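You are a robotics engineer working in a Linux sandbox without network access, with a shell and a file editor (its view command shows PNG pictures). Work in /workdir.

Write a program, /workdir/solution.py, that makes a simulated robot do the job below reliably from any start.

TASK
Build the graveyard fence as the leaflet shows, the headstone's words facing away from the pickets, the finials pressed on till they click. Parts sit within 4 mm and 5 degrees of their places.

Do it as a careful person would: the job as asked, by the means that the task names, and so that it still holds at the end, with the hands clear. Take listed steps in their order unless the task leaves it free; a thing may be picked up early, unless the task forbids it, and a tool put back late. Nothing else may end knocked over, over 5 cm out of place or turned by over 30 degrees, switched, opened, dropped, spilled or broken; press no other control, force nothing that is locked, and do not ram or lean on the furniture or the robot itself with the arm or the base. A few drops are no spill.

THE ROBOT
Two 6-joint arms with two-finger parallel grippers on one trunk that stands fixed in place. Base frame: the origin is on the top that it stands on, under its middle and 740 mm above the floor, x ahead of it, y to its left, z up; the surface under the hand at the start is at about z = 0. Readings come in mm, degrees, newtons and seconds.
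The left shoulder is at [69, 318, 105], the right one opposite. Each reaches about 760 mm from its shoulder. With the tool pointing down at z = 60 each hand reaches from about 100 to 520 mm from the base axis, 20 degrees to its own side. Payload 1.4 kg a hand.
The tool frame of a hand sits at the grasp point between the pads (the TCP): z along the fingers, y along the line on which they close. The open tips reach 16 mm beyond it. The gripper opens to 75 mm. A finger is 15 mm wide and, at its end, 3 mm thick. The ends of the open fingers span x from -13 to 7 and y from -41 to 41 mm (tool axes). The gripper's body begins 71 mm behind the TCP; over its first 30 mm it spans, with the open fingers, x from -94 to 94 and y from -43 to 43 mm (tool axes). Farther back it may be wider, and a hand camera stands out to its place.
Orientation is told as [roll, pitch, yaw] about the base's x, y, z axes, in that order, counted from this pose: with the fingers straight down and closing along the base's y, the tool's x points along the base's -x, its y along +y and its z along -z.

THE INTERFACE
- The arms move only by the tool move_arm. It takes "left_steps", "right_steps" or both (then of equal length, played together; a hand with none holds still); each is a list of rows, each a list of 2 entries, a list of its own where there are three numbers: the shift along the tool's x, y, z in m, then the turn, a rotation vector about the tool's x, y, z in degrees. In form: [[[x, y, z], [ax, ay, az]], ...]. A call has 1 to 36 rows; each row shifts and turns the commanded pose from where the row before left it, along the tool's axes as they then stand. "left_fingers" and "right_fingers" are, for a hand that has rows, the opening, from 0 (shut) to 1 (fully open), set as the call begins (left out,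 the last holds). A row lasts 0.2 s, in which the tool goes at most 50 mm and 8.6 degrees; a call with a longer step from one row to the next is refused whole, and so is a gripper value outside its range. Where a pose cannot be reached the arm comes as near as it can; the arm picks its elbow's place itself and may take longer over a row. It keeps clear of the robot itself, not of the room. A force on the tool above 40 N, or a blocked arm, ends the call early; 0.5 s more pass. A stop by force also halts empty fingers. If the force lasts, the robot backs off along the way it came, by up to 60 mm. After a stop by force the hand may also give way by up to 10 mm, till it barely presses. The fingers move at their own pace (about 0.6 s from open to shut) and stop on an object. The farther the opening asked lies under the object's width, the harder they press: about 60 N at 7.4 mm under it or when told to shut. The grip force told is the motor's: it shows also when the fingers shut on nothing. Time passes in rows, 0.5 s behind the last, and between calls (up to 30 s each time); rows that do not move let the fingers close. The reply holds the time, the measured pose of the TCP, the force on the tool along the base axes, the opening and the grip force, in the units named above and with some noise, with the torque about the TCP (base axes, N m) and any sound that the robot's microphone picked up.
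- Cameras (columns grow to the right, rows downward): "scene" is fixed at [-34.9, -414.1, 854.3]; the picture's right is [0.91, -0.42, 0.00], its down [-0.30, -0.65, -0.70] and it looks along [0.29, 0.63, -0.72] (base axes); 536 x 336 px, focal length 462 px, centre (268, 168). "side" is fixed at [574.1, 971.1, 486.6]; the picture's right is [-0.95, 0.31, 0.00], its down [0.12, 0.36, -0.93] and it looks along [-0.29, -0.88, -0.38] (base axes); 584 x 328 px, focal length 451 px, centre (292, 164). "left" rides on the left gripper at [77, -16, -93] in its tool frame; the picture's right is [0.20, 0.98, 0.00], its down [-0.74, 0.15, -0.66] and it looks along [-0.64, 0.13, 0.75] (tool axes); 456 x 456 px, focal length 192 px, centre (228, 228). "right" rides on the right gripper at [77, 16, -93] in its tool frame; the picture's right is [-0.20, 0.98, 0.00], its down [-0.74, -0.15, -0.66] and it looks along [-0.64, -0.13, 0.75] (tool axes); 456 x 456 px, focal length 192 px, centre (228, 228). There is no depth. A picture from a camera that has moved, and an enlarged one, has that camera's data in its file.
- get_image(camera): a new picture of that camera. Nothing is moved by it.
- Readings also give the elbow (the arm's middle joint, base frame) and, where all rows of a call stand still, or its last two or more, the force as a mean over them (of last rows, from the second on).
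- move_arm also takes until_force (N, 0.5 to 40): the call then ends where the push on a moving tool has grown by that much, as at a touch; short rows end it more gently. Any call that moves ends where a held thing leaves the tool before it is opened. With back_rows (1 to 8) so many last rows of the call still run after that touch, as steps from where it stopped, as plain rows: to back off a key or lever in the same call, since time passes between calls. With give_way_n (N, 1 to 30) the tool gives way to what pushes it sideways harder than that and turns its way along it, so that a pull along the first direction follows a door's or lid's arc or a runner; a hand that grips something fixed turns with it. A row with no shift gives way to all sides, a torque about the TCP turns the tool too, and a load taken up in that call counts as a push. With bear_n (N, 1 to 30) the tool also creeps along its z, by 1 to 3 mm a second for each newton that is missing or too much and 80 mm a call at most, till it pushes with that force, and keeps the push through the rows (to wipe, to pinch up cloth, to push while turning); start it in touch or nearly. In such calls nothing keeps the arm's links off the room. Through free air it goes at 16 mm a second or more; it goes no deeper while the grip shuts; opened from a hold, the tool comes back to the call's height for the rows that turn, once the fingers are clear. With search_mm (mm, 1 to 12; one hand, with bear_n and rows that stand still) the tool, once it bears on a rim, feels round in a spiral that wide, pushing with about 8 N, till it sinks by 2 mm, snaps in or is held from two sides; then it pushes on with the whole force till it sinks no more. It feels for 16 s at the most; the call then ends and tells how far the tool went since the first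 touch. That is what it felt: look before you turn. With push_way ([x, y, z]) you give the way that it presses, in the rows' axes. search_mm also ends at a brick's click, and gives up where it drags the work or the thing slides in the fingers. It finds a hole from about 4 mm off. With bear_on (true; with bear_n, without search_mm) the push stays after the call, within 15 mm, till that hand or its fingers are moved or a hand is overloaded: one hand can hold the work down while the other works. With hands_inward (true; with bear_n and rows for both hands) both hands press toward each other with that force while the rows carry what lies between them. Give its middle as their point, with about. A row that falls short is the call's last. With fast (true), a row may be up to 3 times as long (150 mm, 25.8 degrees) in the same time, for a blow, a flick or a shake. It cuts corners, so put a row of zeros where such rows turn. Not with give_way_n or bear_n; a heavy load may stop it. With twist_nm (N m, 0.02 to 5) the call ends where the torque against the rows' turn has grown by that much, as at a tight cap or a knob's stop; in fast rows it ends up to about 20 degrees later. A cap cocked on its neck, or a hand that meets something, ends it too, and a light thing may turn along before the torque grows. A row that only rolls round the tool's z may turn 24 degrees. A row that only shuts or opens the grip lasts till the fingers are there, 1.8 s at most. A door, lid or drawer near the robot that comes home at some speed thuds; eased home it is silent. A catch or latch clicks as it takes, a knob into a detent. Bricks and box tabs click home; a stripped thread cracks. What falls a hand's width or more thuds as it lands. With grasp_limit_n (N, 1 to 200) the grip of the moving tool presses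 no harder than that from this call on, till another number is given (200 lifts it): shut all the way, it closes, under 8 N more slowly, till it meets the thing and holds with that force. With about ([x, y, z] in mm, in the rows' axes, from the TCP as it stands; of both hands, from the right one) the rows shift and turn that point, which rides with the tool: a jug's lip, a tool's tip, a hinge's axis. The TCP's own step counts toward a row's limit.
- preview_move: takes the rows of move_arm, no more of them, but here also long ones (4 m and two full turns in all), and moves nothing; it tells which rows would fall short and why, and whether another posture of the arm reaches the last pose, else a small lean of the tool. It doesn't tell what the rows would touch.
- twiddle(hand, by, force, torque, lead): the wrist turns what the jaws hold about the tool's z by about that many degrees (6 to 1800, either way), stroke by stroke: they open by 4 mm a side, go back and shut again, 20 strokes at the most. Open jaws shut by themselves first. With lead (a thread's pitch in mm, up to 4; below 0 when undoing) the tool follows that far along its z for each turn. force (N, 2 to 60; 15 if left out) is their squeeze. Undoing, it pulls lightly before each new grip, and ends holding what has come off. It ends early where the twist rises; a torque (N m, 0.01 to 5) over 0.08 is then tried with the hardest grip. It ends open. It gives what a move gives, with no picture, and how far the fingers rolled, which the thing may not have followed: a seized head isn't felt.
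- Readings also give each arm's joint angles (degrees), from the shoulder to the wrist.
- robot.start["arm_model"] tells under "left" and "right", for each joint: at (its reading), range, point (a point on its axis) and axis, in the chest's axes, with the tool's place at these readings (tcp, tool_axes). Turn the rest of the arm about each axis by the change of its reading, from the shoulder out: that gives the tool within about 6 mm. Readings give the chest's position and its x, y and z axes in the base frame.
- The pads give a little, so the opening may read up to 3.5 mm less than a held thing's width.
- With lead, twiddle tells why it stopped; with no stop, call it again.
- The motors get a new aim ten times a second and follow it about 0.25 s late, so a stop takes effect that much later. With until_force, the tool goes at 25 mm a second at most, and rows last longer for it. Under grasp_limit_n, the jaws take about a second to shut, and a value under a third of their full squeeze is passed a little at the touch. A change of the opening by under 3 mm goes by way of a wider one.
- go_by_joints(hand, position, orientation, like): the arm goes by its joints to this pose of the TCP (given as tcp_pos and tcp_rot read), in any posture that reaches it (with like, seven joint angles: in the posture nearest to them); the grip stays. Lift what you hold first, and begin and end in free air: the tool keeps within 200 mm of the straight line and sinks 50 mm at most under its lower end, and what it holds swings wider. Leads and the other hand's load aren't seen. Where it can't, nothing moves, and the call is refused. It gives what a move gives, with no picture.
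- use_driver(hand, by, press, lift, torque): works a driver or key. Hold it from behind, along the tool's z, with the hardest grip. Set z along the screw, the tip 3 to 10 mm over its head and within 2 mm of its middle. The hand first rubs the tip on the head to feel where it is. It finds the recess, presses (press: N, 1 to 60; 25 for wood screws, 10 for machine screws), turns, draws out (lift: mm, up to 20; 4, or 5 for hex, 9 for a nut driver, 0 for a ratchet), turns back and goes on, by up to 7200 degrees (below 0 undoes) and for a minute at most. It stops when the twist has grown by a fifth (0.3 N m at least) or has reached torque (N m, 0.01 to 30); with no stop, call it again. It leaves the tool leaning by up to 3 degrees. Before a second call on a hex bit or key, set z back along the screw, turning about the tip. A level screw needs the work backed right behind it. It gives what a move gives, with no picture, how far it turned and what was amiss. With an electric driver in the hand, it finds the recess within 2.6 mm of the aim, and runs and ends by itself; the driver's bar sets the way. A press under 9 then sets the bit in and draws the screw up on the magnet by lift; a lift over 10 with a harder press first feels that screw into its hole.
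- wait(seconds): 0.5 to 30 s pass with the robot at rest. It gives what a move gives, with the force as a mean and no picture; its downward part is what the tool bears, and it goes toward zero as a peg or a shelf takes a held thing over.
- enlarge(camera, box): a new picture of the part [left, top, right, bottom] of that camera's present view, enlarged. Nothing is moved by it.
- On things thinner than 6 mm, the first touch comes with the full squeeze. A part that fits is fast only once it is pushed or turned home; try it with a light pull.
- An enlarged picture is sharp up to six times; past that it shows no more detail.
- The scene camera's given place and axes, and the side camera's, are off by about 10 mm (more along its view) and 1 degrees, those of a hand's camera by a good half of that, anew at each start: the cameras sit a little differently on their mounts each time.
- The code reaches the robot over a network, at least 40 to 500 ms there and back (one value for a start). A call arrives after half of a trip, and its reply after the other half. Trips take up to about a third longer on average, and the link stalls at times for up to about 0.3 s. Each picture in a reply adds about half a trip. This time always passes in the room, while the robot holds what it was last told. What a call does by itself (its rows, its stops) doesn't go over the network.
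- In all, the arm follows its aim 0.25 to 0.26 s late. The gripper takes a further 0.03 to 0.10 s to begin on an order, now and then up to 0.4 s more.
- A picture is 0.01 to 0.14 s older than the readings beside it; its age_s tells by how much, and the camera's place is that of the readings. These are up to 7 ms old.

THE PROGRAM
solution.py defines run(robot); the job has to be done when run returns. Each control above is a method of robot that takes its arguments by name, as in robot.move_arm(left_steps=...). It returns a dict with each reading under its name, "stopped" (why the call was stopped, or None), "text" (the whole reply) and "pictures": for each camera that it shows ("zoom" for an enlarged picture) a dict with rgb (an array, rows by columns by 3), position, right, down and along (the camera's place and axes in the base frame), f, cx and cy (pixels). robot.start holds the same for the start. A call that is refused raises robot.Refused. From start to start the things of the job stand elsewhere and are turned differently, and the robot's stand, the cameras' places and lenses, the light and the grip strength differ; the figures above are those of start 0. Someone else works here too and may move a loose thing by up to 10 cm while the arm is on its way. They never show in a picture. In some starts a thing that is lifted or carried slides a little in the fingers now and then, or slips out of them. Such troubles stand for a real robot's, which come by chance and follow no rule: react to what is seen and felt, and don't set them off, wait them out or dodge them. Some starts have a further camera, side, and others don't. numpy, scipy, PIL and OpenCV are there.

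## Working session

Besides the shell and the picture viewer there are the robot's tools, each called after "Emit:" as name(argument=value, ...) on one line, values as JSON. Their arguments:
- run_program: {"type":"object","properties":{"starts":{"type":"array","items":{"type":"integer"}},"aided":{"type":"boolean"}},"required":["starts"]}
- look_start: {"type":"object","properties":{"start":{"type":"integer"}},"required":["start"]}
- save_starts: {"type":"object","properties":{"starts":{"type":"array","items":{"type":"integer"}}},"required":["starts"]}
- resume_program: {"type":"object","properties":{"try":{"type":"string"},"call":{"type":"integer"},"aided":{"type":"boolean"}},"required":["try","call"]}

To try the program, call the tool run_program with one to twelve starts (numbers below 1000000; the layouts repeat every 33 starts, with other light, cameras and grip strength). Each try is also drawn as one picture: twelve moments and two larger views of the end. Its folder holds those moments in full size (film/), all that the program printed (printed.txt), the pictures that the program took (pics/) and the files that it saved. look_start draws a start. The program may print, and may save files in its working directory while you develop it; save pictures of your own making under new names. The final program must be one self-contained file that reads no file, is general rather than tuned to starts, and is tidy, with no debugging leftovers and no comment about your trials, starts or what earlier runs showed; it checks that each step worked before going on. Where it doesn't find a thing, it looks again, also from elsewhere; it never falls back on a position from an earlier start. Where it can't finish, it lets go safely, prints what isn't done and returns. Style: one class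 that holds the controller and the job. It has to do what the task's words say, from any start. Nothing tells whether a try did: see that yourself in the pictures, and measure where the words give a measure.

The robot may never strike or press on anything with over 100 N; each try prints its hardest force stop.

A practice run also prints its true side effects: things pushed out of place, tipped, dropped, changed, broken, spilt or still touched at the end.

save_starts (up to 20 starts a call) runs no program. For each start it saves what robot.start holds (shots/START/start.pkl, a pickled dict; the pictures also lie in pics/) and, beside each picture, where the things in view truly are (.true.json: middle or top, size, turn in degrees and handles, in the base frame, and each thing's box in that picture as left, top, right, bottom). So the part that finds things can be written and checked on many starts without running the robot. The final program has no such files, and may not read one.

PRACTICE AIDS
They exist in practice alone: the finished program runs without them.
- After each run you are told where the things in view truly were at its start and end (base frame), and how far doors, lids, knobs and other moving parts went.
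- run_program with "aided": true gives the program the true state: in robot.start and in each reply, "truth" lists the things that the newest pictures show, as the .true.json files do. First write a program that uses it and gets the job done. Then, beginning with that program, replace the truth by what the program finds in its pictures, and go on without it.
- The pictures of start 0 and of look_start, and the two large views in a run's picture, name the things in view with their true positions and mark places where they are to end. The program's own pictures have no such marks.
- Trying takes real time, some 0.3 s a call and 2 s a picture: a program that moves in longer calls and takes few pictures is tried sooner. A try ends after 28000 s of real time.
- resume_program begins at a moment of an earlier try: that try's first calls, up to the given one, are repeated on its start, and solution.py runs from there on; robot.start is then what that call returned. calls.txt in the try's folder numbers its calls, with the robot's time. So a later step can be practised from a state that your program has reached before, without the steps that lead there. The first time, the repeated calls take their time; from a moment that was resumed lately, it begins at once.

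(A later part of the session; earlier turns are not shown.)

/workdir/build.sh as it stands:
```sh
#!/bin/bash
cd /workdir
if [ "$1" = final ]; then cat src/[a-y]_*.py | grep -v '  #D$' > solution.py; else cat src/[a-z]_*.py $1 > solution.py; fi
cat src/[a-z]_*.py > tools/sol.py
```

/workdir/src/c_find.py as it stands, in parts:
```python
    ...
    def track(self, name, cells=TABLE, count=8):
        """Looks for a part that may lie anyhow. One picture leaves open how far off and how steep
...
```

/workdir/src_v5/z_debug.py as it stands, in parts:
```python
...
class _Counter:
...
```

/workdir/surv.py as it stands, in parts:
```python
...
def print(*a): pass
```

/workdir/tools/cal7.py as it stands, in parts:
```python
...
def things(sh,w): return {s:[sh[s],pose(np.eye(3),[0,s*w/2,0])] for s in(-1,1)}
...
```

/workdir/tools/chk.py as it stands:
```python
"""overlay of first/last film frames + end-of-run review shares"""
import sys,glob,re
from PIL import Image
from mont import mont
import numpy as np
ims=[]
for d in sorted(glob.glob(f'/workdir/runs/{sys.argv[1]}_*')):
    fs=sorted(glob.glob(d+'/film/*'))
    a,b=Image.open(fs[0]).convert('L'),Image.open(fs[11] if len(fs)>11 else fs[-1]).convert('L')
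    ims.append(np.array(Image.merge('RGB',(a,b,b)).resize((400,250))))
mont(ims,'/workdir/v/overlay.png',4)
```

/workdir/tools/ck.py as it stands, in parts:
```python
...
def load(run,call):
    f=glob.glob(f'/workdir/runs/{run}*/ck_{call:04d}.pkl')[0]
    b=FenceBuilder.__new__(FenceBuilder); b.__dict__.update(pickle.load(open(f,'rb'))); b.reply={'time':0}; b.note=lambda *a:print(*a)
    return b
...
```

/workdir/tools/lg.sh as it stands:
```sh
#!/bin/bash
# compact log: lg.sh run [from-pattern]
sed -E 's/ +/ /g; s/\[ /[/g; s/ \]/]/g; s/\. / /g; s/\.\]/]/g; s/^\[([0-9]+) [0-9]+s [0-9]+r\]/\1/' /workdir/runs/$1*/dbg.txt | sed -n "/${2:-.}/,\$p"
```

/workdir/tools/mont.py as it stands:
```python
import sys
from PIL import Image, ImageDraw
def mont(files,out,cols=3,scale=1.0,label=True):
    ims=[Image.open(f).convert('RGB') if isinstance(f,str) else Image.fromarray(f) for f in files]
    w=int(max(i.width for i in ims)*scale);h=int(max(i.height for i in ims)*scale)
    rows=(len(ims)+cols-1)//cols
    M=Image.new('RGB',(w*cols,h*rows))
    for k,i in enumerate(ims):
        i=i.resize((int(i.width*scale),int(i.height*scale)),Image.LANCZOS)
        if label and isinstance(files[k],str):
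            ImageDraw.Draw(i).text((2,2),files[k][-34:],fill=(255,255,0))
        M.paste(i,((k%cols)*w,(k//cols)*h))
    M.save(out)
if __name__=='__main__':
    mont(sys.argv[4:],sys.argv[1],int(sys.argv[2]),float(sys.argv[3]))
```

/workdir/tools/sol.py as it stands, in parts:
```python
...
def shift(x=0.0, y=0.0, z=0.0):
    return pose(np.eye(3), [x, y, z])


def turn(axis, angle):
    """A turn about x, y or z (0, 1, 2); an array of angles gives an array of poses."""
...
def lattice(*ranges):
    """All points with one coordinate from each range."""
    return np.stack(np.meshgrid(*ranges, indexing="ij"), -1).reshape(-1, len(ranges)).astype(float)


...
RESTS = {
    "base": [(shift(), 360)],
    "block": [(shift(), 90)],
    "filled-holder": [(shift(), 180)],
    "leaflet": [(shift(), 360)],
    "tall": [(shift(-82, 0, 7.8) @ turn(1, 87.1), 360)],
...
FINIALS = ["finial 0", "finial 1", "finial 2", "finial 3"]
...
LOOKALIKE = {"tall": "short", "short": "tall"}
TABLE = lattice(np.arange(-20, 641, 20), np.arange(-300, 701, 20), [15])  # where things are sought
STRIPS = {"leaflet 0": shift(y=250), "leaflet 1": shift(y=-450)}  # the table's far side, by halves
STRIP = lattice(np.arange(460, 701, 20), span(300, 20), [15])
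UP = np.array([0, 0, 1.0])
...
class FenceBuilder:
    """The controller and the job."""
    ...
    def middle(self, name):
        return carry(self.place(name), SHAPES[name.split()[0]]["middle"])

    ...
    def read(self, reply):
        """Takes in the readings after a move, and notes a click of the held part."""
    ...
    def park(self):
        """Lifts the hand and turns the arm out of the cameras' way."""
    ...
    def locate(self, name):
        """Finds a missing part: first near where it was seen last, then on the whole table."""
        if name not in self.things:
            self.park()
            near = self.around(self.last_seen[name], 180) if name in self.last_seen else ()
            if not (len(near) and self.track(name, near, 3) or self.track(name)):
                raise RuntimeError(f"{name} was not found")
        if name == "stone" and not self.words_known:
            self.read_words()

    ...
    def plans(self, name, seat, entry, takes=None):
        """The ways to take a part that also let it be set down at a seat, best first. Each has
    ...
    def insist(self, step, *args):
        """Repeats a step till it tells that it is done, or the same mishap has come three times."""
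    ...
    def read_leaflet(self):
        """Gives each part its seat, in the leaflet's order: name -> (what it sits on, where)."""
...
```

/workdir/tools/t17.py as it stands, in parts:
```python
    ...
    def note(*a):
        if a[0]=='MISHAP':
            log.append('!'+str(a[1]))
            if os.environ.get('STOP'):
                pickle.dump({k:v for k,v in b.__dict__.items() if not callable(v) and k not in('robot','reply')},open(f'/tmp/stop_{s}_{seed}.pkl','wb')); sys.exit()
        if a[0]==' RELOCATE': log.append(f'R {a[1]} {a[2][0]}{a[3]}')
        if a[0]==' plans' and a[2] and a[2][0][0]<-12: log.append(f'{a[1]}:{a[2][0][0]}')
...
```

View /workdir/v/m767.png

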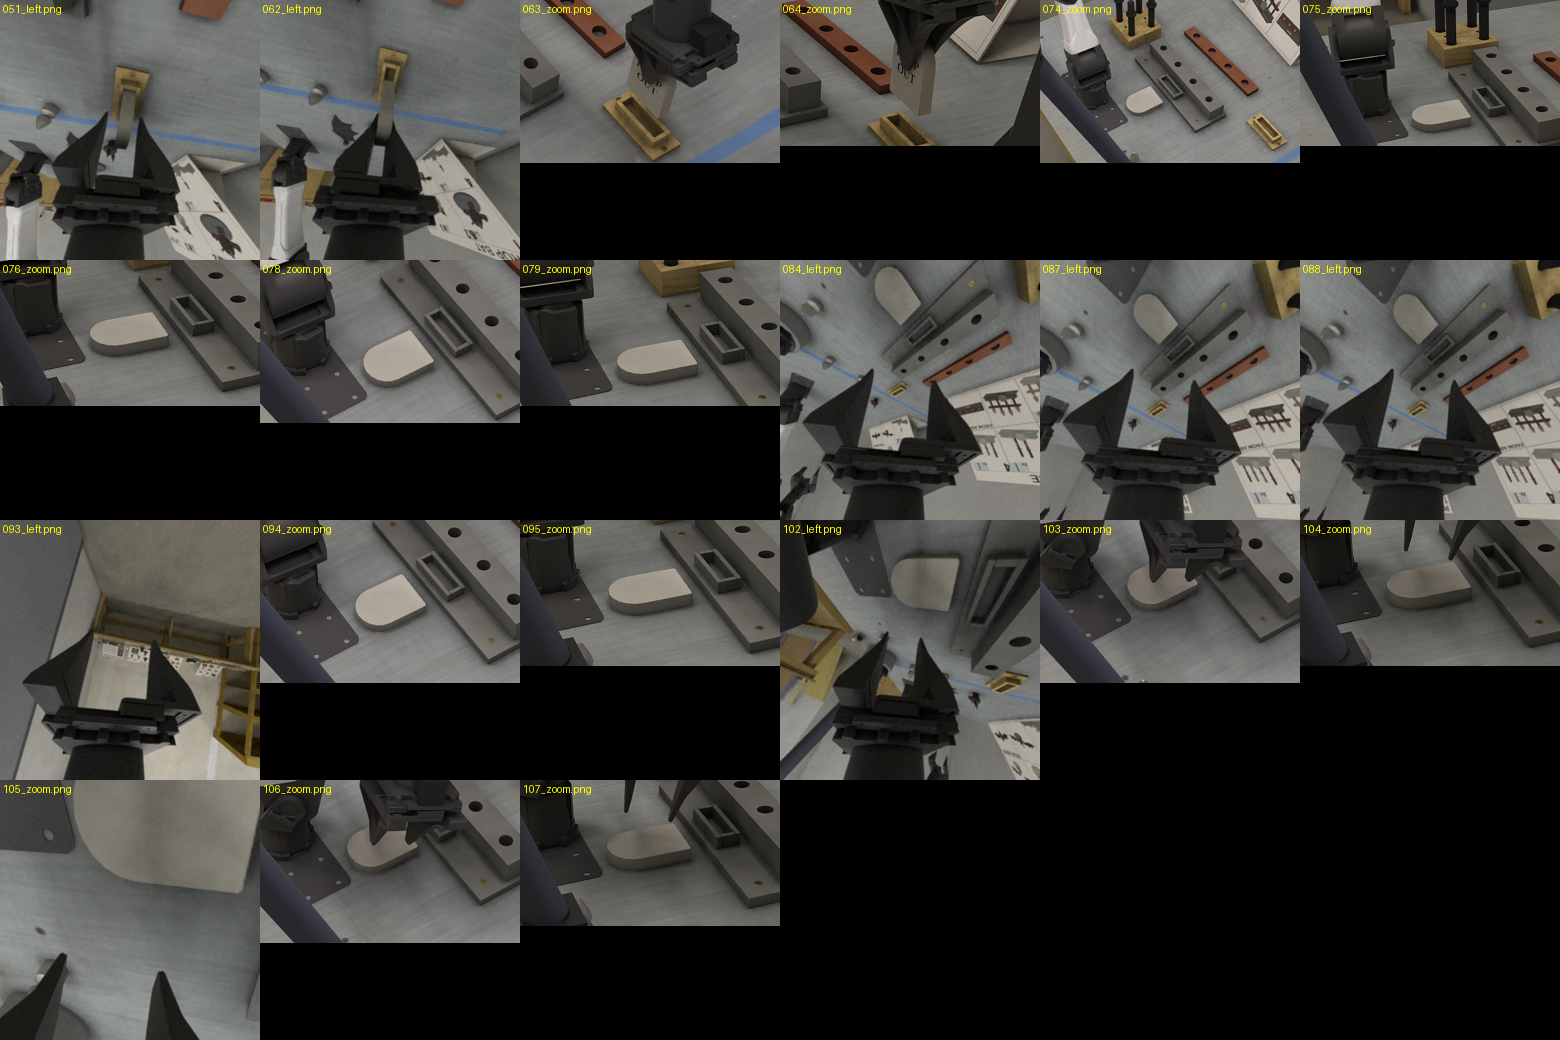

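```bash
cd /workdir && ls runs/057_start733/*.pkl; cat > /tmp/r.py <<'E'
import sys; sys.path.insert(0,'/workdir/tools')
from sol import *
b = FenceBuilder.__new__(FenceBuilder); b.__dict__.update(pickle.load(open("/workdir/runs/057_start733/ck_0032.pkl", "rb")))
b.note=lambda *a,**k:None
for n in FINIALS[1:]: b.things.pop(n)
rest=[r for r,p in RESTS['finial'] if abs(r[2,2])<0.5][0]
name='finial 0'
for xy in ((-50,78),(-50,150),(-40,200)):
  for h in range(0,360,60):
    b.state[name]=shift(*xy)@turn(2,h)@rest
    out=[]
    for b.side in ('left','right'):
        takes={}
        p=b.plans(name,shift(150,0)@turn(2,0)@rest,20,takes)
        out.append((sum(len(t) for t in takes.values()),len(p)))
    print(xy,h,out,flush=True)
E
timeout 200 tools/py /tmp/r.py
```

```text
runs/057_start733/ck_0032.pkl
(-50, 78) 0 [(14, 8), (13, 5)]
(-50, 78) 60 [(0, 0), (0, 0)]
(-50, 78) 120 [(14, 2), (0, 0)]
(-50, 78) 180 [(9, 5), (14, 9)]
(-50, 78) 240 [(0, 0), (4, 4)]
(-50, 78) 300 [(14, 6), (0, 0)]
(-50, 150) 0 [(9, 9), (13, 8)]
(-50, 150) 60 [(3, 2), (6, 5)]
(-50, 150) 120 [(15, 9), (2, 1)]
(-50, 150) 180 [(6, 1), (12, 11)]
(-50, 150) 240 [(2, 0), (4, 3)]
(-50, 150) 300 [(13, 10), (2, 2)]
(-40, 200) 0 [(3, 2), (4, 3)]
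(-40, 200) 60 [(0, 0), (0, 0)]
(-40, 200) 120 [(0, 0), (0, 0)]
(-40, 200) 180 [(0, 0), (0, 0)]
(-40, 200) 240 [(0, 0), (0, 0)]
(-40, 200) 300 [(0, 0), (0, 0)]
```

```bash
cd /workdir && cp -r src src_v7 && python3 - <<'E'
import glob
def sub(old,new):
    n=0
    for f in glob.glob('/workdir/src/[a-y]_*.py'):
        s=open(f).read()
        if old in s:
            n+=s.count(old); open(f,'w').write(s.replace(old,new))
    assert n==1,(old,n)
sub("""[15])  # where things are sought
""","""[15])  # where things are sought
BEHIND = lattice(np.arange(-80, -19, 20), np.arange(-300, 701, 20), [15])  # where they may roll to
""")
sub('''        """Finds a missing part: first near where it was seen last, then on the whole table."""''',
'''        """Finds a missing part: near where it was seen last, on the table, or behind the arms."""''')
sub("""            if not (len(near) and self.track(name, near, 3) or self.track(name)):
""","""            if not (len(near) and self.track(name, near, 3) or self.track(name)
                    or self.track(name, BEHIND, 2)):
""")
E
grep -n "def survey" -A32 src/c_find.py; cat > /tmp/exp.py <<'E'
def run(robot):
    FenceBuilder.checkpoint = lambda *a: None
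    b = FenceBuilder(_Counter(robot))
    search = b.search
    b.search = lambda names, cells=TABLE, count=8: search(names, cells, min(count, 2))
    b.note("RESULT survey", b.insist(b.survey), sorted(map(str, b.things)))
    b.read_leaflet()
    lost = [n for n in FINIALS if n not in b.things][0]
    b.park()
    b.note("RESULT track", b.track(lost, BEHIND, 2), b.middle(lost) if lost in b.things else None)
    if lost in b.things:
        b.note("RESULT picket", b.insist(b.fit_part, b.seats[lost][0]))
        b.note("RESULT finial", b.insist(b.fit_part, lost)); b.park()
E
grep -n "def run" -A14 src/z_debug.py; grep -n "class _Counter" -A16 src/z_debug.py; ./build.sh /tmp/exp.py; sed -n 54,62p runs/061_start767/calls.txt
```

```text
298:    def survey(self):
299-        """Finds the kit, and brings the cameras and the working arm into line with it."""
300-        for self.side in ("right", "left"):
301-            self.park()
302-        self.begin_estimate()
303-        for side in HAND:
304-            self.calibrate_mount(self.lens[side])
305-        for camera in self.fixed:
306-            picture = self.snap(camera)
307-            self.orient(picture)
308-            self.detect(picture, LARGE)
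309-            self.find_leaflets(picture)
310-        if not self.search(["base", "block"]):
311-            raise RuntimeError("the base or the picket block was not found")
312-        cells = np.concatenate([self.around(self.middle("block"), 70) + z * UP for z in (0, 105)])
313-        self.search(PICKETS, cells, 0)
314-        self.anchor()
315-        self.calibrate_arm()
316-        self.state["right", "foot"] = self.bodies()["mast"][1] @ FOOT["right"]
317-        self.park()
318-        pictures = [self.snap(camera) for camera in self.fixed]
319-        for picture in pictures:
320-            self.orient(picture)
321-            self.find_leaflets(picture)
322-        self.find_pole(pictures)
323-        if not self.search(PICKETS, cells):
324-            raise RuntimeError("the pickets can't be told apart")
325-        self.park()
326-        self.search(LARGE + FINIALS)
327-        if self.things.pop("filled-holder", None):
328-            self.put("holder", self.state["filled-holder"], NUDGED)
329-            self.put("stone", self.state["filled-holder"] @ shift(z=6), NUDGED)
330-        return True
27:class _Counter:
28-    def __init__(s, r): s._r = r
29-    def __getattr__(s, n):
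30-        f = getattr(s._r, n)
31-        if n in ("start", "Refused"): return f
32-        def g(**k):
33-            _N[1] += 1
34-            return f(**k)
35-        return g
36-_init = FenceBuilder.__init__
37-def _init2(self, robot): _init(self, robot); self.robot = _Counter(robot)
38-FenceBuilder.__init__ = _init2
39-def _checkpoint(self, name):
40-    pickle.dump({k: v if k != "lens" else {c: {a: b for a, b in p.items() if a in ("f", "cx", "cy", "size", "camera")} for c, p in v.items()} for k, v in self.__dict__.items() if k not in ("robot", "reply")}, open(f"ck_{_N[1]:04d}.pkl", "wb"))
41-FenceBuilder.checkpoint = _checkpoint
54 88.7 s preview_move
55 92.9 s move_arm
56 93.6 s go_by_joints
57 94.8 s move_arm
58 95.2 s preview_move
59 103.0 s move_arm
60 104.6 s move_arm
61 104.7 s enlarge
62 107.9 s enlarge
```

```bash
cd /workdir && sed -i 's/FenceBuilder(_Counter(robot))/FenceBuilder(robot)/' /tmp/exp.py && ./build.sh /tmp/exp.py
```

```text
(no output)
```

Emit:
resume_program(try="061_start767", call=56)

```text
start 767: the program crashed; ended at 94 s after 0 calls; force stops 0; side effects: none; picture: runs/062_start767/film.png
truly, at the start (base frame, mm): short picket middle [222.0, 453.0, 74.0], turned -90.0 degrees; tall picket middle [278.0, 453.0, 89.0], turned -90.0 degrees; tall picket middle [278.0, 397.0, 89.0], turned -90.0 degrees; short picket middle [222.0, 397.0, 74.0], turned -90.0 degrees; fence cross rail middle [367.0, 234.0, 6.0], turned 92.0 degrees; small headstone middle [330.0, 15.0, 44.0], turned -90.0 degrees; finial middle [44.0, 97.0, 24.0], turned 178.0 degrees; finial middle [105.0, -29.0, 24.0], turned -118.0 degrees; finial middle [137.0, 186.0, 24.0], turned 108.0 degrees; finial middle [205.0, -35.0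, 24.0], turned -41.0 degrees; bat body middle [257.0, -335.0, 42.0], turned -180.0 degrees; bat leaflet middle [614.0, -335.0, 133.0], turned -90.0 degrees; bat head middle [312.0, -123.0, 25.0], turned -150.0 degrees; right bat wing middle [234.0, -176.0, 8.0], turned 180.0 degrees
truly, at the end (base frame, mm): short picket middle [222.0, 453.0, 74.0], turned -90.0 degrees; tall picket middle [278.0, 453.0, 89.0], turned -90.0 degrees; tall picket middle [278.0, 397.0, 89.0], turned -90.0 degrees; short picket middle [222.0, 397.0, 74.0], turned -90.0 degrees; fence cross rail middle [367.0, 234.0, 6.0], turned 92.0 degrees; small headstone middle [144.0, 224.0, 7.0], turned -91.0 degrees; finial middle [44.0, 97.0, 24.0], turned 178.0 degrees; finial middle [105.0, -29.0, 24.0], turned -118.0 degrees; finial middle [-50.0, 78.0, 11.0], turned 122.0 degrees; finial middle [205.0, -35.0, 24.0], turned -41.0 degrees; bat head middle [312.0, -123.0, 25.0], turned -150.0 degrees; fence leaflet middle [612.0, 331.0, 133.0], turned -95.0 degrees; right bat wing middle [234.0, -176.0, 8.0], turned 180.0 degrees
Traceback (most recent call last):
  File "solution.py", line 2109, in run
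    b = FenceBuilder(robot)
  File "solution.py", line 2102, in _init2
    def _init2(self, robot): _init(self, robot); self.robot = _Counter(robot)
                             ~~~~~^^^^^^^^^^^^^
  File "solution.py", line 606, in __init__
    self.told_mount[side] = inv(tool) @ camera_pose(self.lens[side])
                                                    ~~~~~~~~~^^^^^^
KeyError: 'left'
```

```bash
cd /workdir && tools/lg.sh 062 | grep -E 'RESULT|RELOC|MISHAP' | cut -c1-260
```

```text
(no output)
```

```bash
cd /workdir && python3 - <<'E'
s=open('/tmp/exp.py').read()
s=s.replace("    b = FenceBuilder(robot)\n","""    robot.start["pictures"] = {c: robot.get_image(camera=c)["pictures"][c] for c in ("left", "right", "scene", "side")}
    b = FenceBuilder(robot)
""")
open('/tmp/exp.py','w').write(s)
E
./build.sh /tmp/exp.py; sed -n 592,625p solution.py
```

```text
    def __init__(self, robot):
        self.robot, self.reply = robot, robot.start
        self.random = np.random.default_rng(0)
        self.last_seen, self.seats, self.clicked, self.misses = {}, {}, set(), Counter()
        self.held, self.grip, self.words_known = None, None, False
        self.lens = {name: develop(p, name) for name, p in robot.start["pictures"].items()}
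        self.fixed = [name for name in self.lens if name not in HAND]
        self.joints, self.command, self.trim, self.told_mount, self.width = {}, {}, {}, {}, {}
        self.remainder = {side: shift() for side in HAND}
        for side in HAND:
            tool = read_tool(robot.start, side)
            self.joints[side] = self.command[side] = solve_joints(side, inv(FOOT[side]) @ tool)
            self.trim[side], self.width[side] = np.zeros(6), robot.start[side + "_width"]
            self.told_mount[side] = inv(tool) @ camera_pose(self.lens[side])
        self.begin_estimate()
        self.parking = {}
        for self.side in ("right", "left"):
            self.parking[self.side] = self.choose_parking()

    # ------------------------------------------------------------ the estimate

    def begin_estimate(self):
        """Forgets all that was seen, and takes the cameras and the arms to be as they are told."""
        self.state, self.index, self.doubt = {}, {}, np.zeros((0, 0))
        self.things, self.calibrated, self.pole = {}, set(), shift()
        for camera in self.fixed:
            self.declare(camera, camera_pose(self.lens[camera]), CAMERA_DOUBT)
        for side in HAND:
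            self.declare((side, "mount"), self.told_mount[side], (4, 4, 9, 0.4, 0.4, 0.4))
            for key, doubt in dict(ARM_DOUBTS, play=PLAY, wander=WANDER).items():
                value = {"foot": FOOT[side], "sag": SAG}.get(key, np.zeros(6))
                self.declare((side, key), value, doubt)
```

Emit:
resume_program(try="061_start767", call=56)

```text
start 767: the program ran to its end; ended at 372 s after 189 calls; force stops 0; side effects: none; picture: runs/063_start767/film.png
truly, at the start (base frame, mm): short picket middle [222.0, 453.0, 74.0], turned -90.0 degrees; tall picket middle [278.0, 453.0, 89.0], turned -90.0 degrees; tall picket middle [278.0, 397.0, 89.0], turned -90.0 degrees; short picket middle [222.0, 397.0, 74.0], turned -90.0 degrees; fence cross rail middle [367.0, 234.0, 6.0], turned 92.0 degrees; small headstone middle [330.0, 15.0, 44.0], turned -90.0 degrees; finial middle [44.0, 97.0, 24.0], turned 178.0 degrees; finial middle [105.0, -29.0, 24.0], turned -118.0 degrees; finial middle [137.0, 186.0, 24.0], turned 108.0 degrees; finial middle [205.0, -35.0, 24.0], turned -41.0 degrees; bat body middle [257.0, -335.0, 42.0], turned -180.0 degrees; bat leaflet middle [614.0, -335.0, 133.0], turned -90.0 degrees; bat head middle [312.0, -123.0, 25.0], turned -150.0 degrees; right bat wing middle [234.0, -176.0, 8.0], turned 180.0 degrees
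truly, at the end (base frame, mm): short picket middle [222.0, 453.0, 74.0], turned -90.0 degrees; tall picket middle [278.0, 453.0, 89.0], turned -90.0 degrees; tall picket middle [256.0, 190.0, 95.0], turned -133.0 degrees; short picket middle [222.0, 397.0, 74.0], turned -90.0 degrees; fence cross rail middle [367.0, 234.0, 6.0], turned 92.0 degrees; small headstone middle [144.0, 224.0, 7.0], turned -91.0 degrees; finial middle [44.0, 97.0, 24.0], turned 178.0 degrees; finial middle [105.0, -29.0, 24.0], turned -118.0 degrees; finial middle [256.0, 190.0, 187.0], turned -152.0 degrees; finial middle [205.0, -35.0, 24.0], turned -41.0 degrees
```

```bash
cd /workdir && tools/lg.sh 063 | grep -E 'RESULT|RELOC|MISHAP' | cut -c1-260
```

```text
46 RESULT survey True ['base', 'block', 'finial 0', 'finial 1', 'holder', 'leaflet 0', 'leaflet 1', 'rail', 'short 0', 'short 1', 'stone', 'tall 0', 'tall 1']
52 RESULT track True [-48.6 93.5 10.2]
94 RESULT picket True
182 RESULT finial True
```

```bash
cd /workdir && ./build.sh final && cp solution.py final_v8.py && diff final_v7.py solution.py; awk 'length>100' solution.py | wc -l; grep -nE "open\(|pickle|#D|self\.note|checkpoint|^class |^import|^from" solution.py; tools/py -c "import ast;ast.parse(open('/workdir/solution.py').read())"
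```

```text
551a552
> BEHIND = lattice(np.arange(-80, -19, 20), np.arange(-300, 701, 20), [15])  # where they may roll to
1601c1602
<         """Finds a missing part: first near where it was seen last, then on the whole table."""
---
>         """Finds a missing part: near where it was seen last, on the table, or behind the arms."""
1605c1606,1607
<             if not (len(near) and self.track(name, near, 3) or self.track(name)):
---
>             if not (len(near) and self.track(name, near, 3) or self.track(name)
>                     or self.track(name, BEHIND, 2)):
0
8:from collections import Counter
9:from contextlib import suppress
10:from itertools import islice, product
12:import cv2
13:import numpy as np
14:from scipy.sparse.csgraph import dijkstra
15:from scipy.spatial import ConvexHull
16:from scipy.spatial.transform import Rotation
590:class FenceBuilder:
```

Emit:
run_program(starts=[771,772,773,774,775,777,778,780,783,786,790])

```text
start 771: the program ran to its end; ended at 760 s after 505 calls; force stops 0; side effects: none; picture: runs/064_start771/film.png
truly, at the start (base frame, mm): short picket middle [222.0, 353.0, 74.0], turned -90.0 degrees; tall picket middle [278.0, 353.0, 89.0], turned -90.0 degrees; tall picket middle [278.0, 297.0, 89.0], turned -81.0 degrees; short picket middle [222.0, 297.0, 74.0], turned -90.0 degrees; fence cross rail middle [397.0, 318.0, 6.0], turned 62.0 degrees; small headstone middle [330.0, -85.0, 44.0], turned -90.0 degrees; finial middle [138.0, -52.0, 24.0], turned 100.0 degrees; finial middle [131.0, 139.0, 24.0], turned -84.0 degrees; finial middle [350.0, 169.0, 24.0], turned 179.0 degrees; finial middle [434.0, -70.0, 24.0], turned -39.0 degrees; bat head middle [312.0, -223.0, 25.0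], turned -150.0 degrees; right bat wing middle [234.0, -277.0, 8.0], turned 180.0 degrees; bat body middle [257.0, -435.0, 42.0], turned 180.0 degrees; fence leaflet middle [606.0, 149.0, 133.0], turned -84.0 degrees; bat leaflet middle [614.0, -435.0, 133.0], turned -90.0 degrees
truly, at the end (base frame, mm): short picket middle [256.0, 210.0, 80.0], turned -163.0 degrees; tall picket middle [256.0, 150.0, 95.0], turned -152.0 degrees; tall picket middle [256.0, 90.0, 95.0], turned -144.0 degrees; short picket middle [256.0, 30.0, 80.0], turned -166.0 degrees; fence cross rail middle [257.0, 119.0, 116.0], turned -90.0 degrees; small headstone middle [216.0, 120.0, 50.0], turned -89.0 degrees; finial middle [256.0, 30.0, 157.0], turned 103.0 degrees; finial middle [256.0, 90.0, 187.0], turned -19.0 degrees; finial middle [256.0, 150.0, 187.0], turned -143.0 degrees; finial middle [256.0, 210.0, 157.0], turned -24.0 degrees; bat body middle [257.0, -435.0, 42.0], turned 180.0 degrees
The fence is built.

start 772: the program ran to its end; ended at 721 s after 469 calls; force stops 0; side effects: none; picture: runs/064_start772/film.png
truly, at the start (base frame, mm): short picket middle [222.0, 353.0, 74.0], turned -90.0 degrees; tall picket middle [278.0, 353.0, 89.0], turned -90.0 degrees; tall picket middle [278.0, 297.0, 89.0], turned -81.0 degrees; short picket middle [222.0, 297.0, 74.0], turned -90.0 degrees; fence cross rail middle [362.0, 266.0, 6.0], turned -91.0 degrees; small headstone middle [330.0, -85.0, 44.0], turned -90.0 degrees; finial middle [180.0, 250.0, 24.0], turned -43.0 degrees; finial middle [62.0, 52.0, 24.0], turned -112.0 degrees; finial middle [352.0, 97.0, 24.0], turned 25.0 degrees; finial middle [162.0, -99.0, 24.0],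 turned 68.0 degrees; bat head middle [312.0, -223.0, 25.0], turned -150.0 degrees; right bat wing middle [234.0, -277.0, 8.0], turned 180.0 degrees; bat body middle [257.0, -435.0, 42.0], turned 180.0 degrees; bat leaflet middle [614.0, -435.0, 133.0], turned -90.0 degrees; fence leaflet middle [576.0, 26.0, 133.0], turned -104.0 degrees
truly, at the end (base frame, mm): short picket middle [256.0, 210.0, 80.0], turned -165.0 degrees; tall picket middle [256.0, 150.0, 95.0], turned -144.0 degrees; tall picket middle [256.0, 90.0, 95.0], turned -136.0 degrees; short picket middle [256.0, 30.0, 80.0], turned -120.0 degrees; fence cross rail middle [256.0, 120.0, 116.0], turned -91.0 degrees; small headstone middle [216.0, 120.0, 50.0], turned -90.0 degrees; finial middle [256.0, 90.0, 187.0], turned -136.0 degrees; finial middle [256.0, 210.0, 157.0], turned 1.0 degrees; finial middle [256.0, 150.0, 187.0], turned 81.0 degrees; finial middle [256.0, 30.0, 157.0], turned 84.0 degrees; bat body middle [257.0, -435.0, 42.0], turned 180.0 degrees
The fence is built.

start 773: the program ran to its end; ended at 817 s after 485 calls; force stops 0; side effects: none; picture: runs/064_start773/film.png
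truly, at the start (base frame, mm): short picket middle [222.0, 553.0, 74.0], turned -90.0 degrees; tall picket middle [278.0, 553.0, 89.0], turned -90.0 degrees; tall picket middle [278.0, 497.0, 89.0], turned -90.0 degrees; short picket middle [222.0, 497.0, 74.0], turned -90.0 degrees; fence cross rail middle [343.0, 345.0, 6.0], turned 79.0 degrees; small headstone middle [330.0, 115.0, 44.0], turned -90.0 degrees; finial middle [71.0, 101.0, 24.0], turned 39.0 degrees; finial middle [177.0, 450.0, 24.0], turned 91.0 degrees; finial middle [185.0, 145.0, 24.0], turned 178.0 degrees; finial middle [179.0, 45.0, 24.0], turned 124.0 degrees; bat body middle [257.0, -235.0, 42.0], turned -180.0 degrees; fence leaflet middle [540.0, 415.0, 133.0], turned -96.0 degrees; bat leaflet middle [614.0, -235.0, 133.0], turned -90.0 degrees; right bat wing middle [234.0, -76.0, 8.0], turned 180.0 degrees; bat head middle [312.0, -23.0, 25.0], turned -150.0 degrees
truly, at the end (base frame, mm): short picket middle [256.0, 230.0, 80.0], turned -148.0 degrees; tall picket middle [256.0, 290.0, 95.0], turned -150.0 degrees; tall picket middle [256.0, 350.0, 95.0], turned -137.0 degrees; short picket middle [256.0, 410.0, 80.0], turned -150.0 degrees; fence cross rail middle [256.0, 320.0, 116.0], turned 90.0 degrees; small headstone middle [216.0, 320.0, 50.0], turned -90.0 degrees; finial middle [256.0, 410.0, 157.0], turned -159.0 degrees; finial middle [256.0, 350.0, 187.0], turned 103.0 degrees; finial middle [256.0, 290.0, 187.0], turned -170.0 degrees; finial middle [256.0, 230.0, 157.0], turned -176.0 degrees
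Setback: stopped in row 9 (left hand): the held thing left the tool; the commanded pose is now the measured one
The fence is built.

start 774: the program ran to its end; ended at 661 s after 463 calls; force stops 0; side effects: none; picture: runs/064_start774/film.png
truly, at the start (base frame, mm): short picket middle [222.0, 403.0, 74.0], turned -90.0 degrees; tall picket middle [278.0, 403.0, 89.0], turned -90.0 degrees; tall picket middle [278.0, 347.0, 89.0], turned -90.0 degrees; short picket middle [222.0, 347.0, 74.0], turned -90.0 degrees; fence cross rail middle [365.0, 260.0, 6.0], turned -99.0 degrees; small headstone middle [330.0, -35.0, 44.0], turned -90.0 degrees; finial middle [87.0, -13.0, 24.0], turned 166.0 degrees; finial middle [139.0, 13.0, 24.0], turned 175.0 degrees; finial middle [121.0, 161.0, 24.0], turned -153.0 degrees; finial middle [409.0, 79.0, 24.0], turned -104.0 degrees; bat head middle [312.0, -173.0, 25.0], turned -150.0 degrees; bat body middle [257.0, -385.0, 42.0], turned -180.0 degrees; right bat wing middle [234.0, -226.0, 8.0], turned 180.0 degrees; bat leaflet middle [614.0, -385.0, 133.0], turned -90.0 degrees; fence leaflet middle [569.0, 104.0, 133.0], turned -96.0 degrees
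truly, at the end (base frame, mm): short picket middle [256.0, 260.0, 80.0], turned -120.0 degrees; tall picket middle [256.0, 200.0, 95.0], turned -136.0 degrees; tall picket middle [256.0, 140.0, 95.0], turned -167.0 degrees; short picket middle [256.0, 80.0, 80.0], turned 174.0 degrees; fence cross rail middle [256.0, 169.0, 116.0], turned -90.0 degrees; small headstone middle [216.0, 170.0, 50.0], turned -90.0 degrees; finial middle [256.0, 260.0, 157.0], turned -55.0 degrees; finial middle [256.0, 80.0, 157.0], turned 101.0 degrees; finial middle [256.0, 140.0, 187.0], turned -168.0 degrees; finial middle [256.0, 200.0, 187.0], turned -78.0 degrees; bat body middle [257.0, -385.0, 42.0], turned -180.0 degrees
Setback: stopped in row 10 (left hand): the held thing left the tool; the commanded pose is now the measured one
The fence is built.

start 775: the program ran to its end; ended at 795 s after 471 calls; force stops 0; side effects: none; picture: runs/064_start775/film.png
truly, at the start (base frame, mm): short picket middle [222.0, 453.0, 74.0], turned -90.0 degrees; tall picket middle [278.0, 453.0, 89.0], turned -90.0 degrees; tall picket middle [278.0, 397.0, 89.0], turned -90.0 degrees; short picket middle [222.0, 397.0, 74.0], turned -90.0 degrees; fence cross rail middle [407.0, 14.0, 6.0], turned 94.0 degrees; small headstone middle [330.0, 15.0, 44.0], turned -90.0 degrees; finial middle [380.0, 291.0, 24.0], turned -138.0 degrees; finial middle [174.0, 287.0, 24.0], turned 128.0 degrees; finial middle [146.0, 146.0, 24.0], turned 59.0 degrees; finial middle [221.0, 45.0, 24.0], turned 86.0 degrees; bat body middle [257.0, -335.0, 42.0], turned -180.0 degrees; bat head middle [312.0, -123.0, 25.0], turned -150.0 degrees; bat leaflet middle [614.0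, -335.0, 133.0], turned -90.0 degrees; right bat wing middle [234.0, -176.0, 8.0], turned 180.0 degrees
truly, at the end (base frame, mm): short picket middle [256.0, 310.0, 80.0], turned -133.0 degrees; tall picket middle [256.0, 250.0, 95.0], turned -135.0 degrees; tall picket middle [256.0, 190.0, 95.0], turned -137.0 degrees; short picket middle [256.0, 130.0, 80.0], turned -180.0 degrees; fence cross rail middle [256.0, 220.0, 116.0], turned 89.0 degrees; small headstone middle [216.0, 220.0, 50.0], turned -90.0 degrees; finial middle [256.0, 250.0, 187.0], turned -94.0 degrees; finial middle [257.0, 190.0, 187.0], turned 126.0 degrees; finial middle [256.0, 130.0, 157.0], turned 27.0 degrees; finial middle [256.0, 310.0, 157.0], turned 159.0 degrees
The fence is built.

start 777: the program ran to its end; ended at 632 s after 455 calls; force stops 0; side effects: none; picture: runs/064_start777/film.png
truly, at the start (base frame, mm): short picket middle [222.0, 553.0, 74.0], turned -90.0 degrees; tall picket middle [278.0, 553.0, 89.0], turned -90.0 degrees; tall picket middle [278.0, 497.0, 89.0], turned -90.0 degrees; short picket middle [222.0, 497.0, 74.0], turned -90.0 degrees; fence cross rail middle [357.0, 343.0, 6.0], turned 102.0 degrees; small headstone middle [330.0, 115.0, 44.0], turned -90.0 degrees; finial middle [172.0, 175.0, 24.0], turned 5.0 degrees; finial middle [150.0, 233.0, 24.0], turned 3.0 degrees; finial middle [79.0, 126.0, 24.0], turned -65.0 degrees; finial middle [140.0, 424.0, 24.0], turned 86.0 degrees; fence leaflet middle [534.0, 388.0, 133.0], turned -91.0 degrees; bat body middle [257.0, -235.0, 42.0], turned -180.0 degrees; bat leaflet middle [614.0, -235.0, 133.0], turned -90.0 degrees; right bat wing middle [234.0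, -76.0, 8.0], turned 180.0 degrees; bat head middle [312.0, -23.0, 25.0], turned -150.0 degrees
truly, at the end (base frame, mm): short picket middle [256.0, 410.0, 80.0], turned -148.0 degrees; tall picket middle [256.0, 350.0, 95.0], turned -122.0 degrees; tall picket middle [256.0, 290.0, 95.0], turned -122.0 degrees; short picket middle [256.0, 230.0, 80.0], turned -134.0 degrees; fence cross rail middle [256.0, 320.0, 116.0], turned -89.0 degrees; small headstone middle [216.0, 320.0, 50.0], turned -90.0 degrees; finial middle [256.0, 290.0, 187.0], turned -15.0 degrees; finial middle [256.0, 230.0, 157.0], turned -26.0 degrees; finial middle [256.0, 410.0, 157.0], turned 9.0 degrees; finial middle [256.0, 350.0, 187.0], turned 124.0 degrees
The fence is built.

start 778: the program ran to its end; ended at 654 s after 459 calls; force stops 0; side effects: none; picture: runs/064_start778/film.png
truly, at the start (base frame, mm): short picket middle [222.0, 403.0, 74.0], turned -90.0 degrees; tall picket middle [278.0, 403.0, 89.0], turned -90.0 degrees; tall picket middle [278.0, 347.0, 89.0], turned -90.0 degrees; short picket middle [222.0, 347.0, 74.0], turned -90.0 degrees; fence cross rail middle [402.0, 129.0, 6.0], turned 128.0 degrees; small headstone middle [330.0, -35.0, 44.0], turned -90.0 degrees; finial middle [138.0, 181.0, 24.0], turned 18.0 degrees; finial middle [431.0, -8.0, 24.0], turned -118.0 degrees; finial middle [142.0, 122.0, 24.0], turned 115.0 degrees; finial middle [167.0, -64.0, 24.0], turned -171.0 degrees; bat head middle [312.0, -173.0, 25.0], turned -150.0 degrees; bat body middle [257.0, -385.0, 42.0], turned -180.0 degrees; right bat wing middle [234.0, -226.0, 8.0], turned 180.0 degrees; bat leaflet middle [614.0, -385.0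, 133.0], turned -90.0 degrees
truly, at the end (base frame, mm): short picket middle [256.0, 260.0, 80.0], turned -103.0 degrees; tall picket middle [256.0, 200.0, 95.0], turned -134.0 degrees; tall picket middle [256.0, 140.0, 95.0], turned -151.0 degrees; short picket middle [256.0, 80.0, 80.0], turned 179.0 degrees; fence cross rail middle [256.0, 169.0, 116.0], turned 90.0 degrees; small headstone middle [216.0, 170.0, 50.0], turned -89.0 degrees; finial middle [256.0, 140.0, 187.0], turned 101.0 degrees; finial middle [256.0, 260.0, 157.0], turned -93.0 degrees; finial middle [256.0, 200.0, 187.0], turned -169.0 degrees; finial middle [256.0, 80.0, 157.0], turned -161.0 degrees; bat body middle [257.0, -385.0, 42.0], turned -180.0 degrees
The fence is built.

start 780: the program ran to its end; ended at 882 s after 594 calls; force stops 0; side effects: none; picture: runs/064_start780/film.png
truly, at the start (base frame, mm): short picket middle [222.0, 353.0, 74.0], turned -90.0 degrees; tall picket middle [278.0, 353.0, 89.0], turned -90.0 degrees; tall picket middle [278.0, 297.0, 89.0], turned -82.0 degrees; short picket middle [222.0, 297.0, 74.0], turned -90.0 degrees; fence cross rail middle [372.0, 311.0, 6.0], turned -91.0 degrees; small headstone middle [330.0, -85.0, 44.0], turned -90.0 degrees; finial middle [131.0, 140.0, 24.0], turned 65.0 degrees; finial middle [169.0, 19.0, 24.0], turned 98.0 degrees; finial middle [440.0, -12.0, 24.0], turned 128.0 degrees; finial middle [400.0, 151.0, 24.0], turned 96.0 degrees; bat head middle [312.0, -223.0, 25.0], turned -150.0 degrees; right bat wing middle [234.0, -277.0, 8.0], turned 180.0 degrees; bat body middle [257.0, -435.0, 42.0], turned 180.0 degrees; bat leaflet middle [614.0, -435.0, 133.0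], turned -90.0 degrees; fence leaflet middle [612.0, 73.0, 133.0], turned -94.0 degrees
truly, at the end (base frame, mm): short picket middle [256.0, 210.0, 80.0], turned -164.0 degrees; tall picket middle [256.0, 150.0, 95.0], turned -148.0 degrees; tall picket middle [256.0, 90.0, 95.0], turned -79.0 degrees; short picket middle [256.0, 30.0, 80.0], turned -165.0 degrees; fence cross rail middle [256.0, 119.0, 116.0], turned 90.0 degrees; small headstone middle [216.0, 120.0, 50.0], turned -90.0 degrees; finial middle [256.0, 90.0, 187.0], turned 139.0 degrees; finial middle [256.0, 30.0, 157.0], turned 71.0 degrees; finial middle [256.0, 210.0, 157.0], turned 154.0 degrees; finial middle [256.0, 150.0, 187.0], turned 45.0 degrees
Setback: stopped in row 16 (left hand): the held thing left the tool; the commanded pose is now the measured one
Setback: stopped in row 6 (left hand): the held thing left the tool; the commanded pose is now the measured one
Setback: finial 3 is not where it was
The fence is built.

start 783: the program ran to its end; ended at 678 s after 456 calls; force stops 0; side effects: none; picture: runs/064_start783/film.png
truly, at the start (base frame, mm): short picket middle [222.0, 353.0, 74.0], turned -90.0 degrees; tall picket middle [278.0, 353.0, 89.0], turned -90.0 degrees; tall picket middle [278.0, 297.0, 89.0], turned -81.0 degrees; short picket middle [222.0, 297.0, 74.0], turned -90.0 degrees; fence cross rail middle [429.0, 122.0, 6.0], turned -106.0 degrees; small headstone middle [330.0, -85.0, 44.0], turned -90.0 degrees; finial middle [306.0, 147.0, 24.0], turned -95.0 degrees; finial middle [402.0, -149.0, 24.0], turned 30.0 degrees; finial middle [153.0, -23.0, 24.0], turned -179.0 degrees; finial middle [461.0, -46.0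, 24.0], turned -12.0 degrees; bat head middle [312.0, -223.0, 25.0], turned -150.0 degrees; right bat wing middle [234.0, -277.0, 8.0], turned 180.0 degrees; bat body middle [257.0, -435.0, 42.0], turned 180.0 degrees; bat leaflet middle [614.0, -435.0, 133.0], turned -90.0 degrees; fence leaflet middle [612.0, 96.0, 133.0], turned -94.0 degrees
truly, at the end (base frame, mm): short picket middle [256.0, 210.0, 80.0], turned -169.0 degrees; tall picket middle [256.0, 150.0, 95.0], turned -153.0 degrees; tall picket middle [256.0, 90.0, 95.0], turned -140.0 degrees; short picket middle [256.0, 30.0, 80.0], turned -170.0 degrees; fence cross rail middle [256.0, 119.0, 116.0], turned -90.0 degrees; small headstone middle [216.0, 120.0, 50.0], turned -90.0 degrees; finial middle [256.0, 150.0, 187.0], turned -84.0 degrees; finial middle [256.0, 90.0, 187.0], turned 26.0 degrees; finial middle [256.0, 30.0, 157.0], turned -178.0 degrees; finial middle [256.0, 210.0, 157.0], turned -31.0 degrees
The fence is built.

start 786: the program ran to its end; ended at 700 s after 432 calls; force stops 0; side effects: none; picture: runs/064_start786/film.png
truly, at the start (base frame, mm): short picket middle [222.0, 453.0, 74.0], turned -90.0 degrees; tall picket middle [278.0, 453.0, 89.0], turned -90.0 degrees; tall picket middle [278.0, 397.0, 89.0], turned -90.0 degrees; short picket middle [222.0, 397.0, 74.0], turned -90.0 degrees; fence cross rail middle [353.0, 410.0, 6.0], turned -88.0 degrees; small headstone middle [330.0, 15.0, 44.0], turned -90.0 degrees; finial middle [156.0, 187.0, 24.0], turned 61.0 degrees; finial middle [123.0, 26.0, 24.0], turned -115.0 degrees; finial middle [326.0, 250.0, 24.0], turned 49.0 degrees; finial middle [394.0, -76.0, 24.0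], turned 102.0 degrees; bat body middle [257.0, -335.0, 42.0], turned -180.0 degrees; bat leaflet middle [614.0, -335.0, 133.0], turned -90.0 degrees; bat head middle [312.0, -123.0, 25.0], turned -150.0 degrees; right bat wing middle [234.0, -176.0, 8.0], turned 180.0 degrees
truly, at the end (base frame, mm): short picket middle [256.0, 310.0, 80.0], turned -150.0 degrees; tall picket middle [256.0, 250.0, 95.0], turned -121.0 degrees; tall picket middle [256.0, 190.0, 95.0], turned -135.0 degrees; short picket middle [256.0, 130.0, 80.0], turned 179.0 degrees; fence cross rail middle [255.0, 219.0, 116.0], turned 90.0 degrees; small headstone middle [216.0, 220.0, 50.0], turned -89.0 degrees; finial middle [256.0, 250.0, 187.0], turned 14.0 degrees; finial middle [256.0, 130.0, 157.0], turned -86.0 degrees; finial middle [256.0, 190.0, 187.0], turned 97.0 degrees; finial middle [256.0, 310.0, 157.0], turned 160.0 degrees
The fence is built.

start 790: the program ran to its end; ended at 754 s after 528 calls; force stops 0; side effects: none; picture: runs/064_start790/film.png
truly, at the start (base frame, mm): short picket middle [222.0, 453.0, 74.0], turned -90.0 degrees; tall picket middle [278.0, 453.0, 89.0], turned -90.0 degrees; tall picket middle [278.0, 397.0, 89.0], turned -90.0 degrees; short picket middle [222.0, 397.0, 74.0], turned -90.0 degrees; fence cross rail middle [339.0, 230.0, 6.0], turned -99.0 degrees; small headstone middle [330.0, 15.0, 44.0], turned -90.0 degrees; finial middle [423.0, 118.0, 24.0], turned 83.0 degrees; finial middle [427.0, -15.0, 24.0], turned 37.0 degrees; finial middle [24.0, 169.0, 24.0], turned 52.0 degrees; finial middle [90.0, 155.0, 24.0], turned -101.0 degrees; bat body middle [257.0, -335.0, 42.0], turned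 -180.0 degrees; bat leaflet middle [614.0, -335.0, 133.0], turned -90.0 degrees; bat head middle [312.0, -123.0, 25.0], turned -150.0 degrees; right bat wing middle [234.0, -176.0, 8.0], turned 180.0 degrees
truly, at the end (base frame, mm): short picket middle [256.0, 310.0, 80.0], turned -151.0 degrees; tall picket middle [256.0, 250.0, 95.0], turned -136.0 degrees; tall picket middle [256.0, 190.0, 95.0], turned -134.0 degrees; short picket middle [256.0, 130.0, 80.0], turned 177.0 degrees; fence cross rail middle [256.0, 219.0, 116.0], turned 89.0 degrees; small headstone middle [216.0, 220.0, 50.0], turned -90.0 degrees; finial middle [256.0, 190.0, 187.0], turned 49.0 degrees; finial middle [256.0, 130.0, 157.0], turned 35.0 degrees; finial middle [256.0, 250.0, 187.0], turned -171.0 degrees; finial middle [256.0, 310.0, 157.0], turned -77.0 degrees
The fence is built.
```

```bash
cd /workdir && tools/py chk.py 064; cmp solution.py final_v8.py && cmp solution.py runs/064_start790/solution.py && echo same
```

```text
same
```

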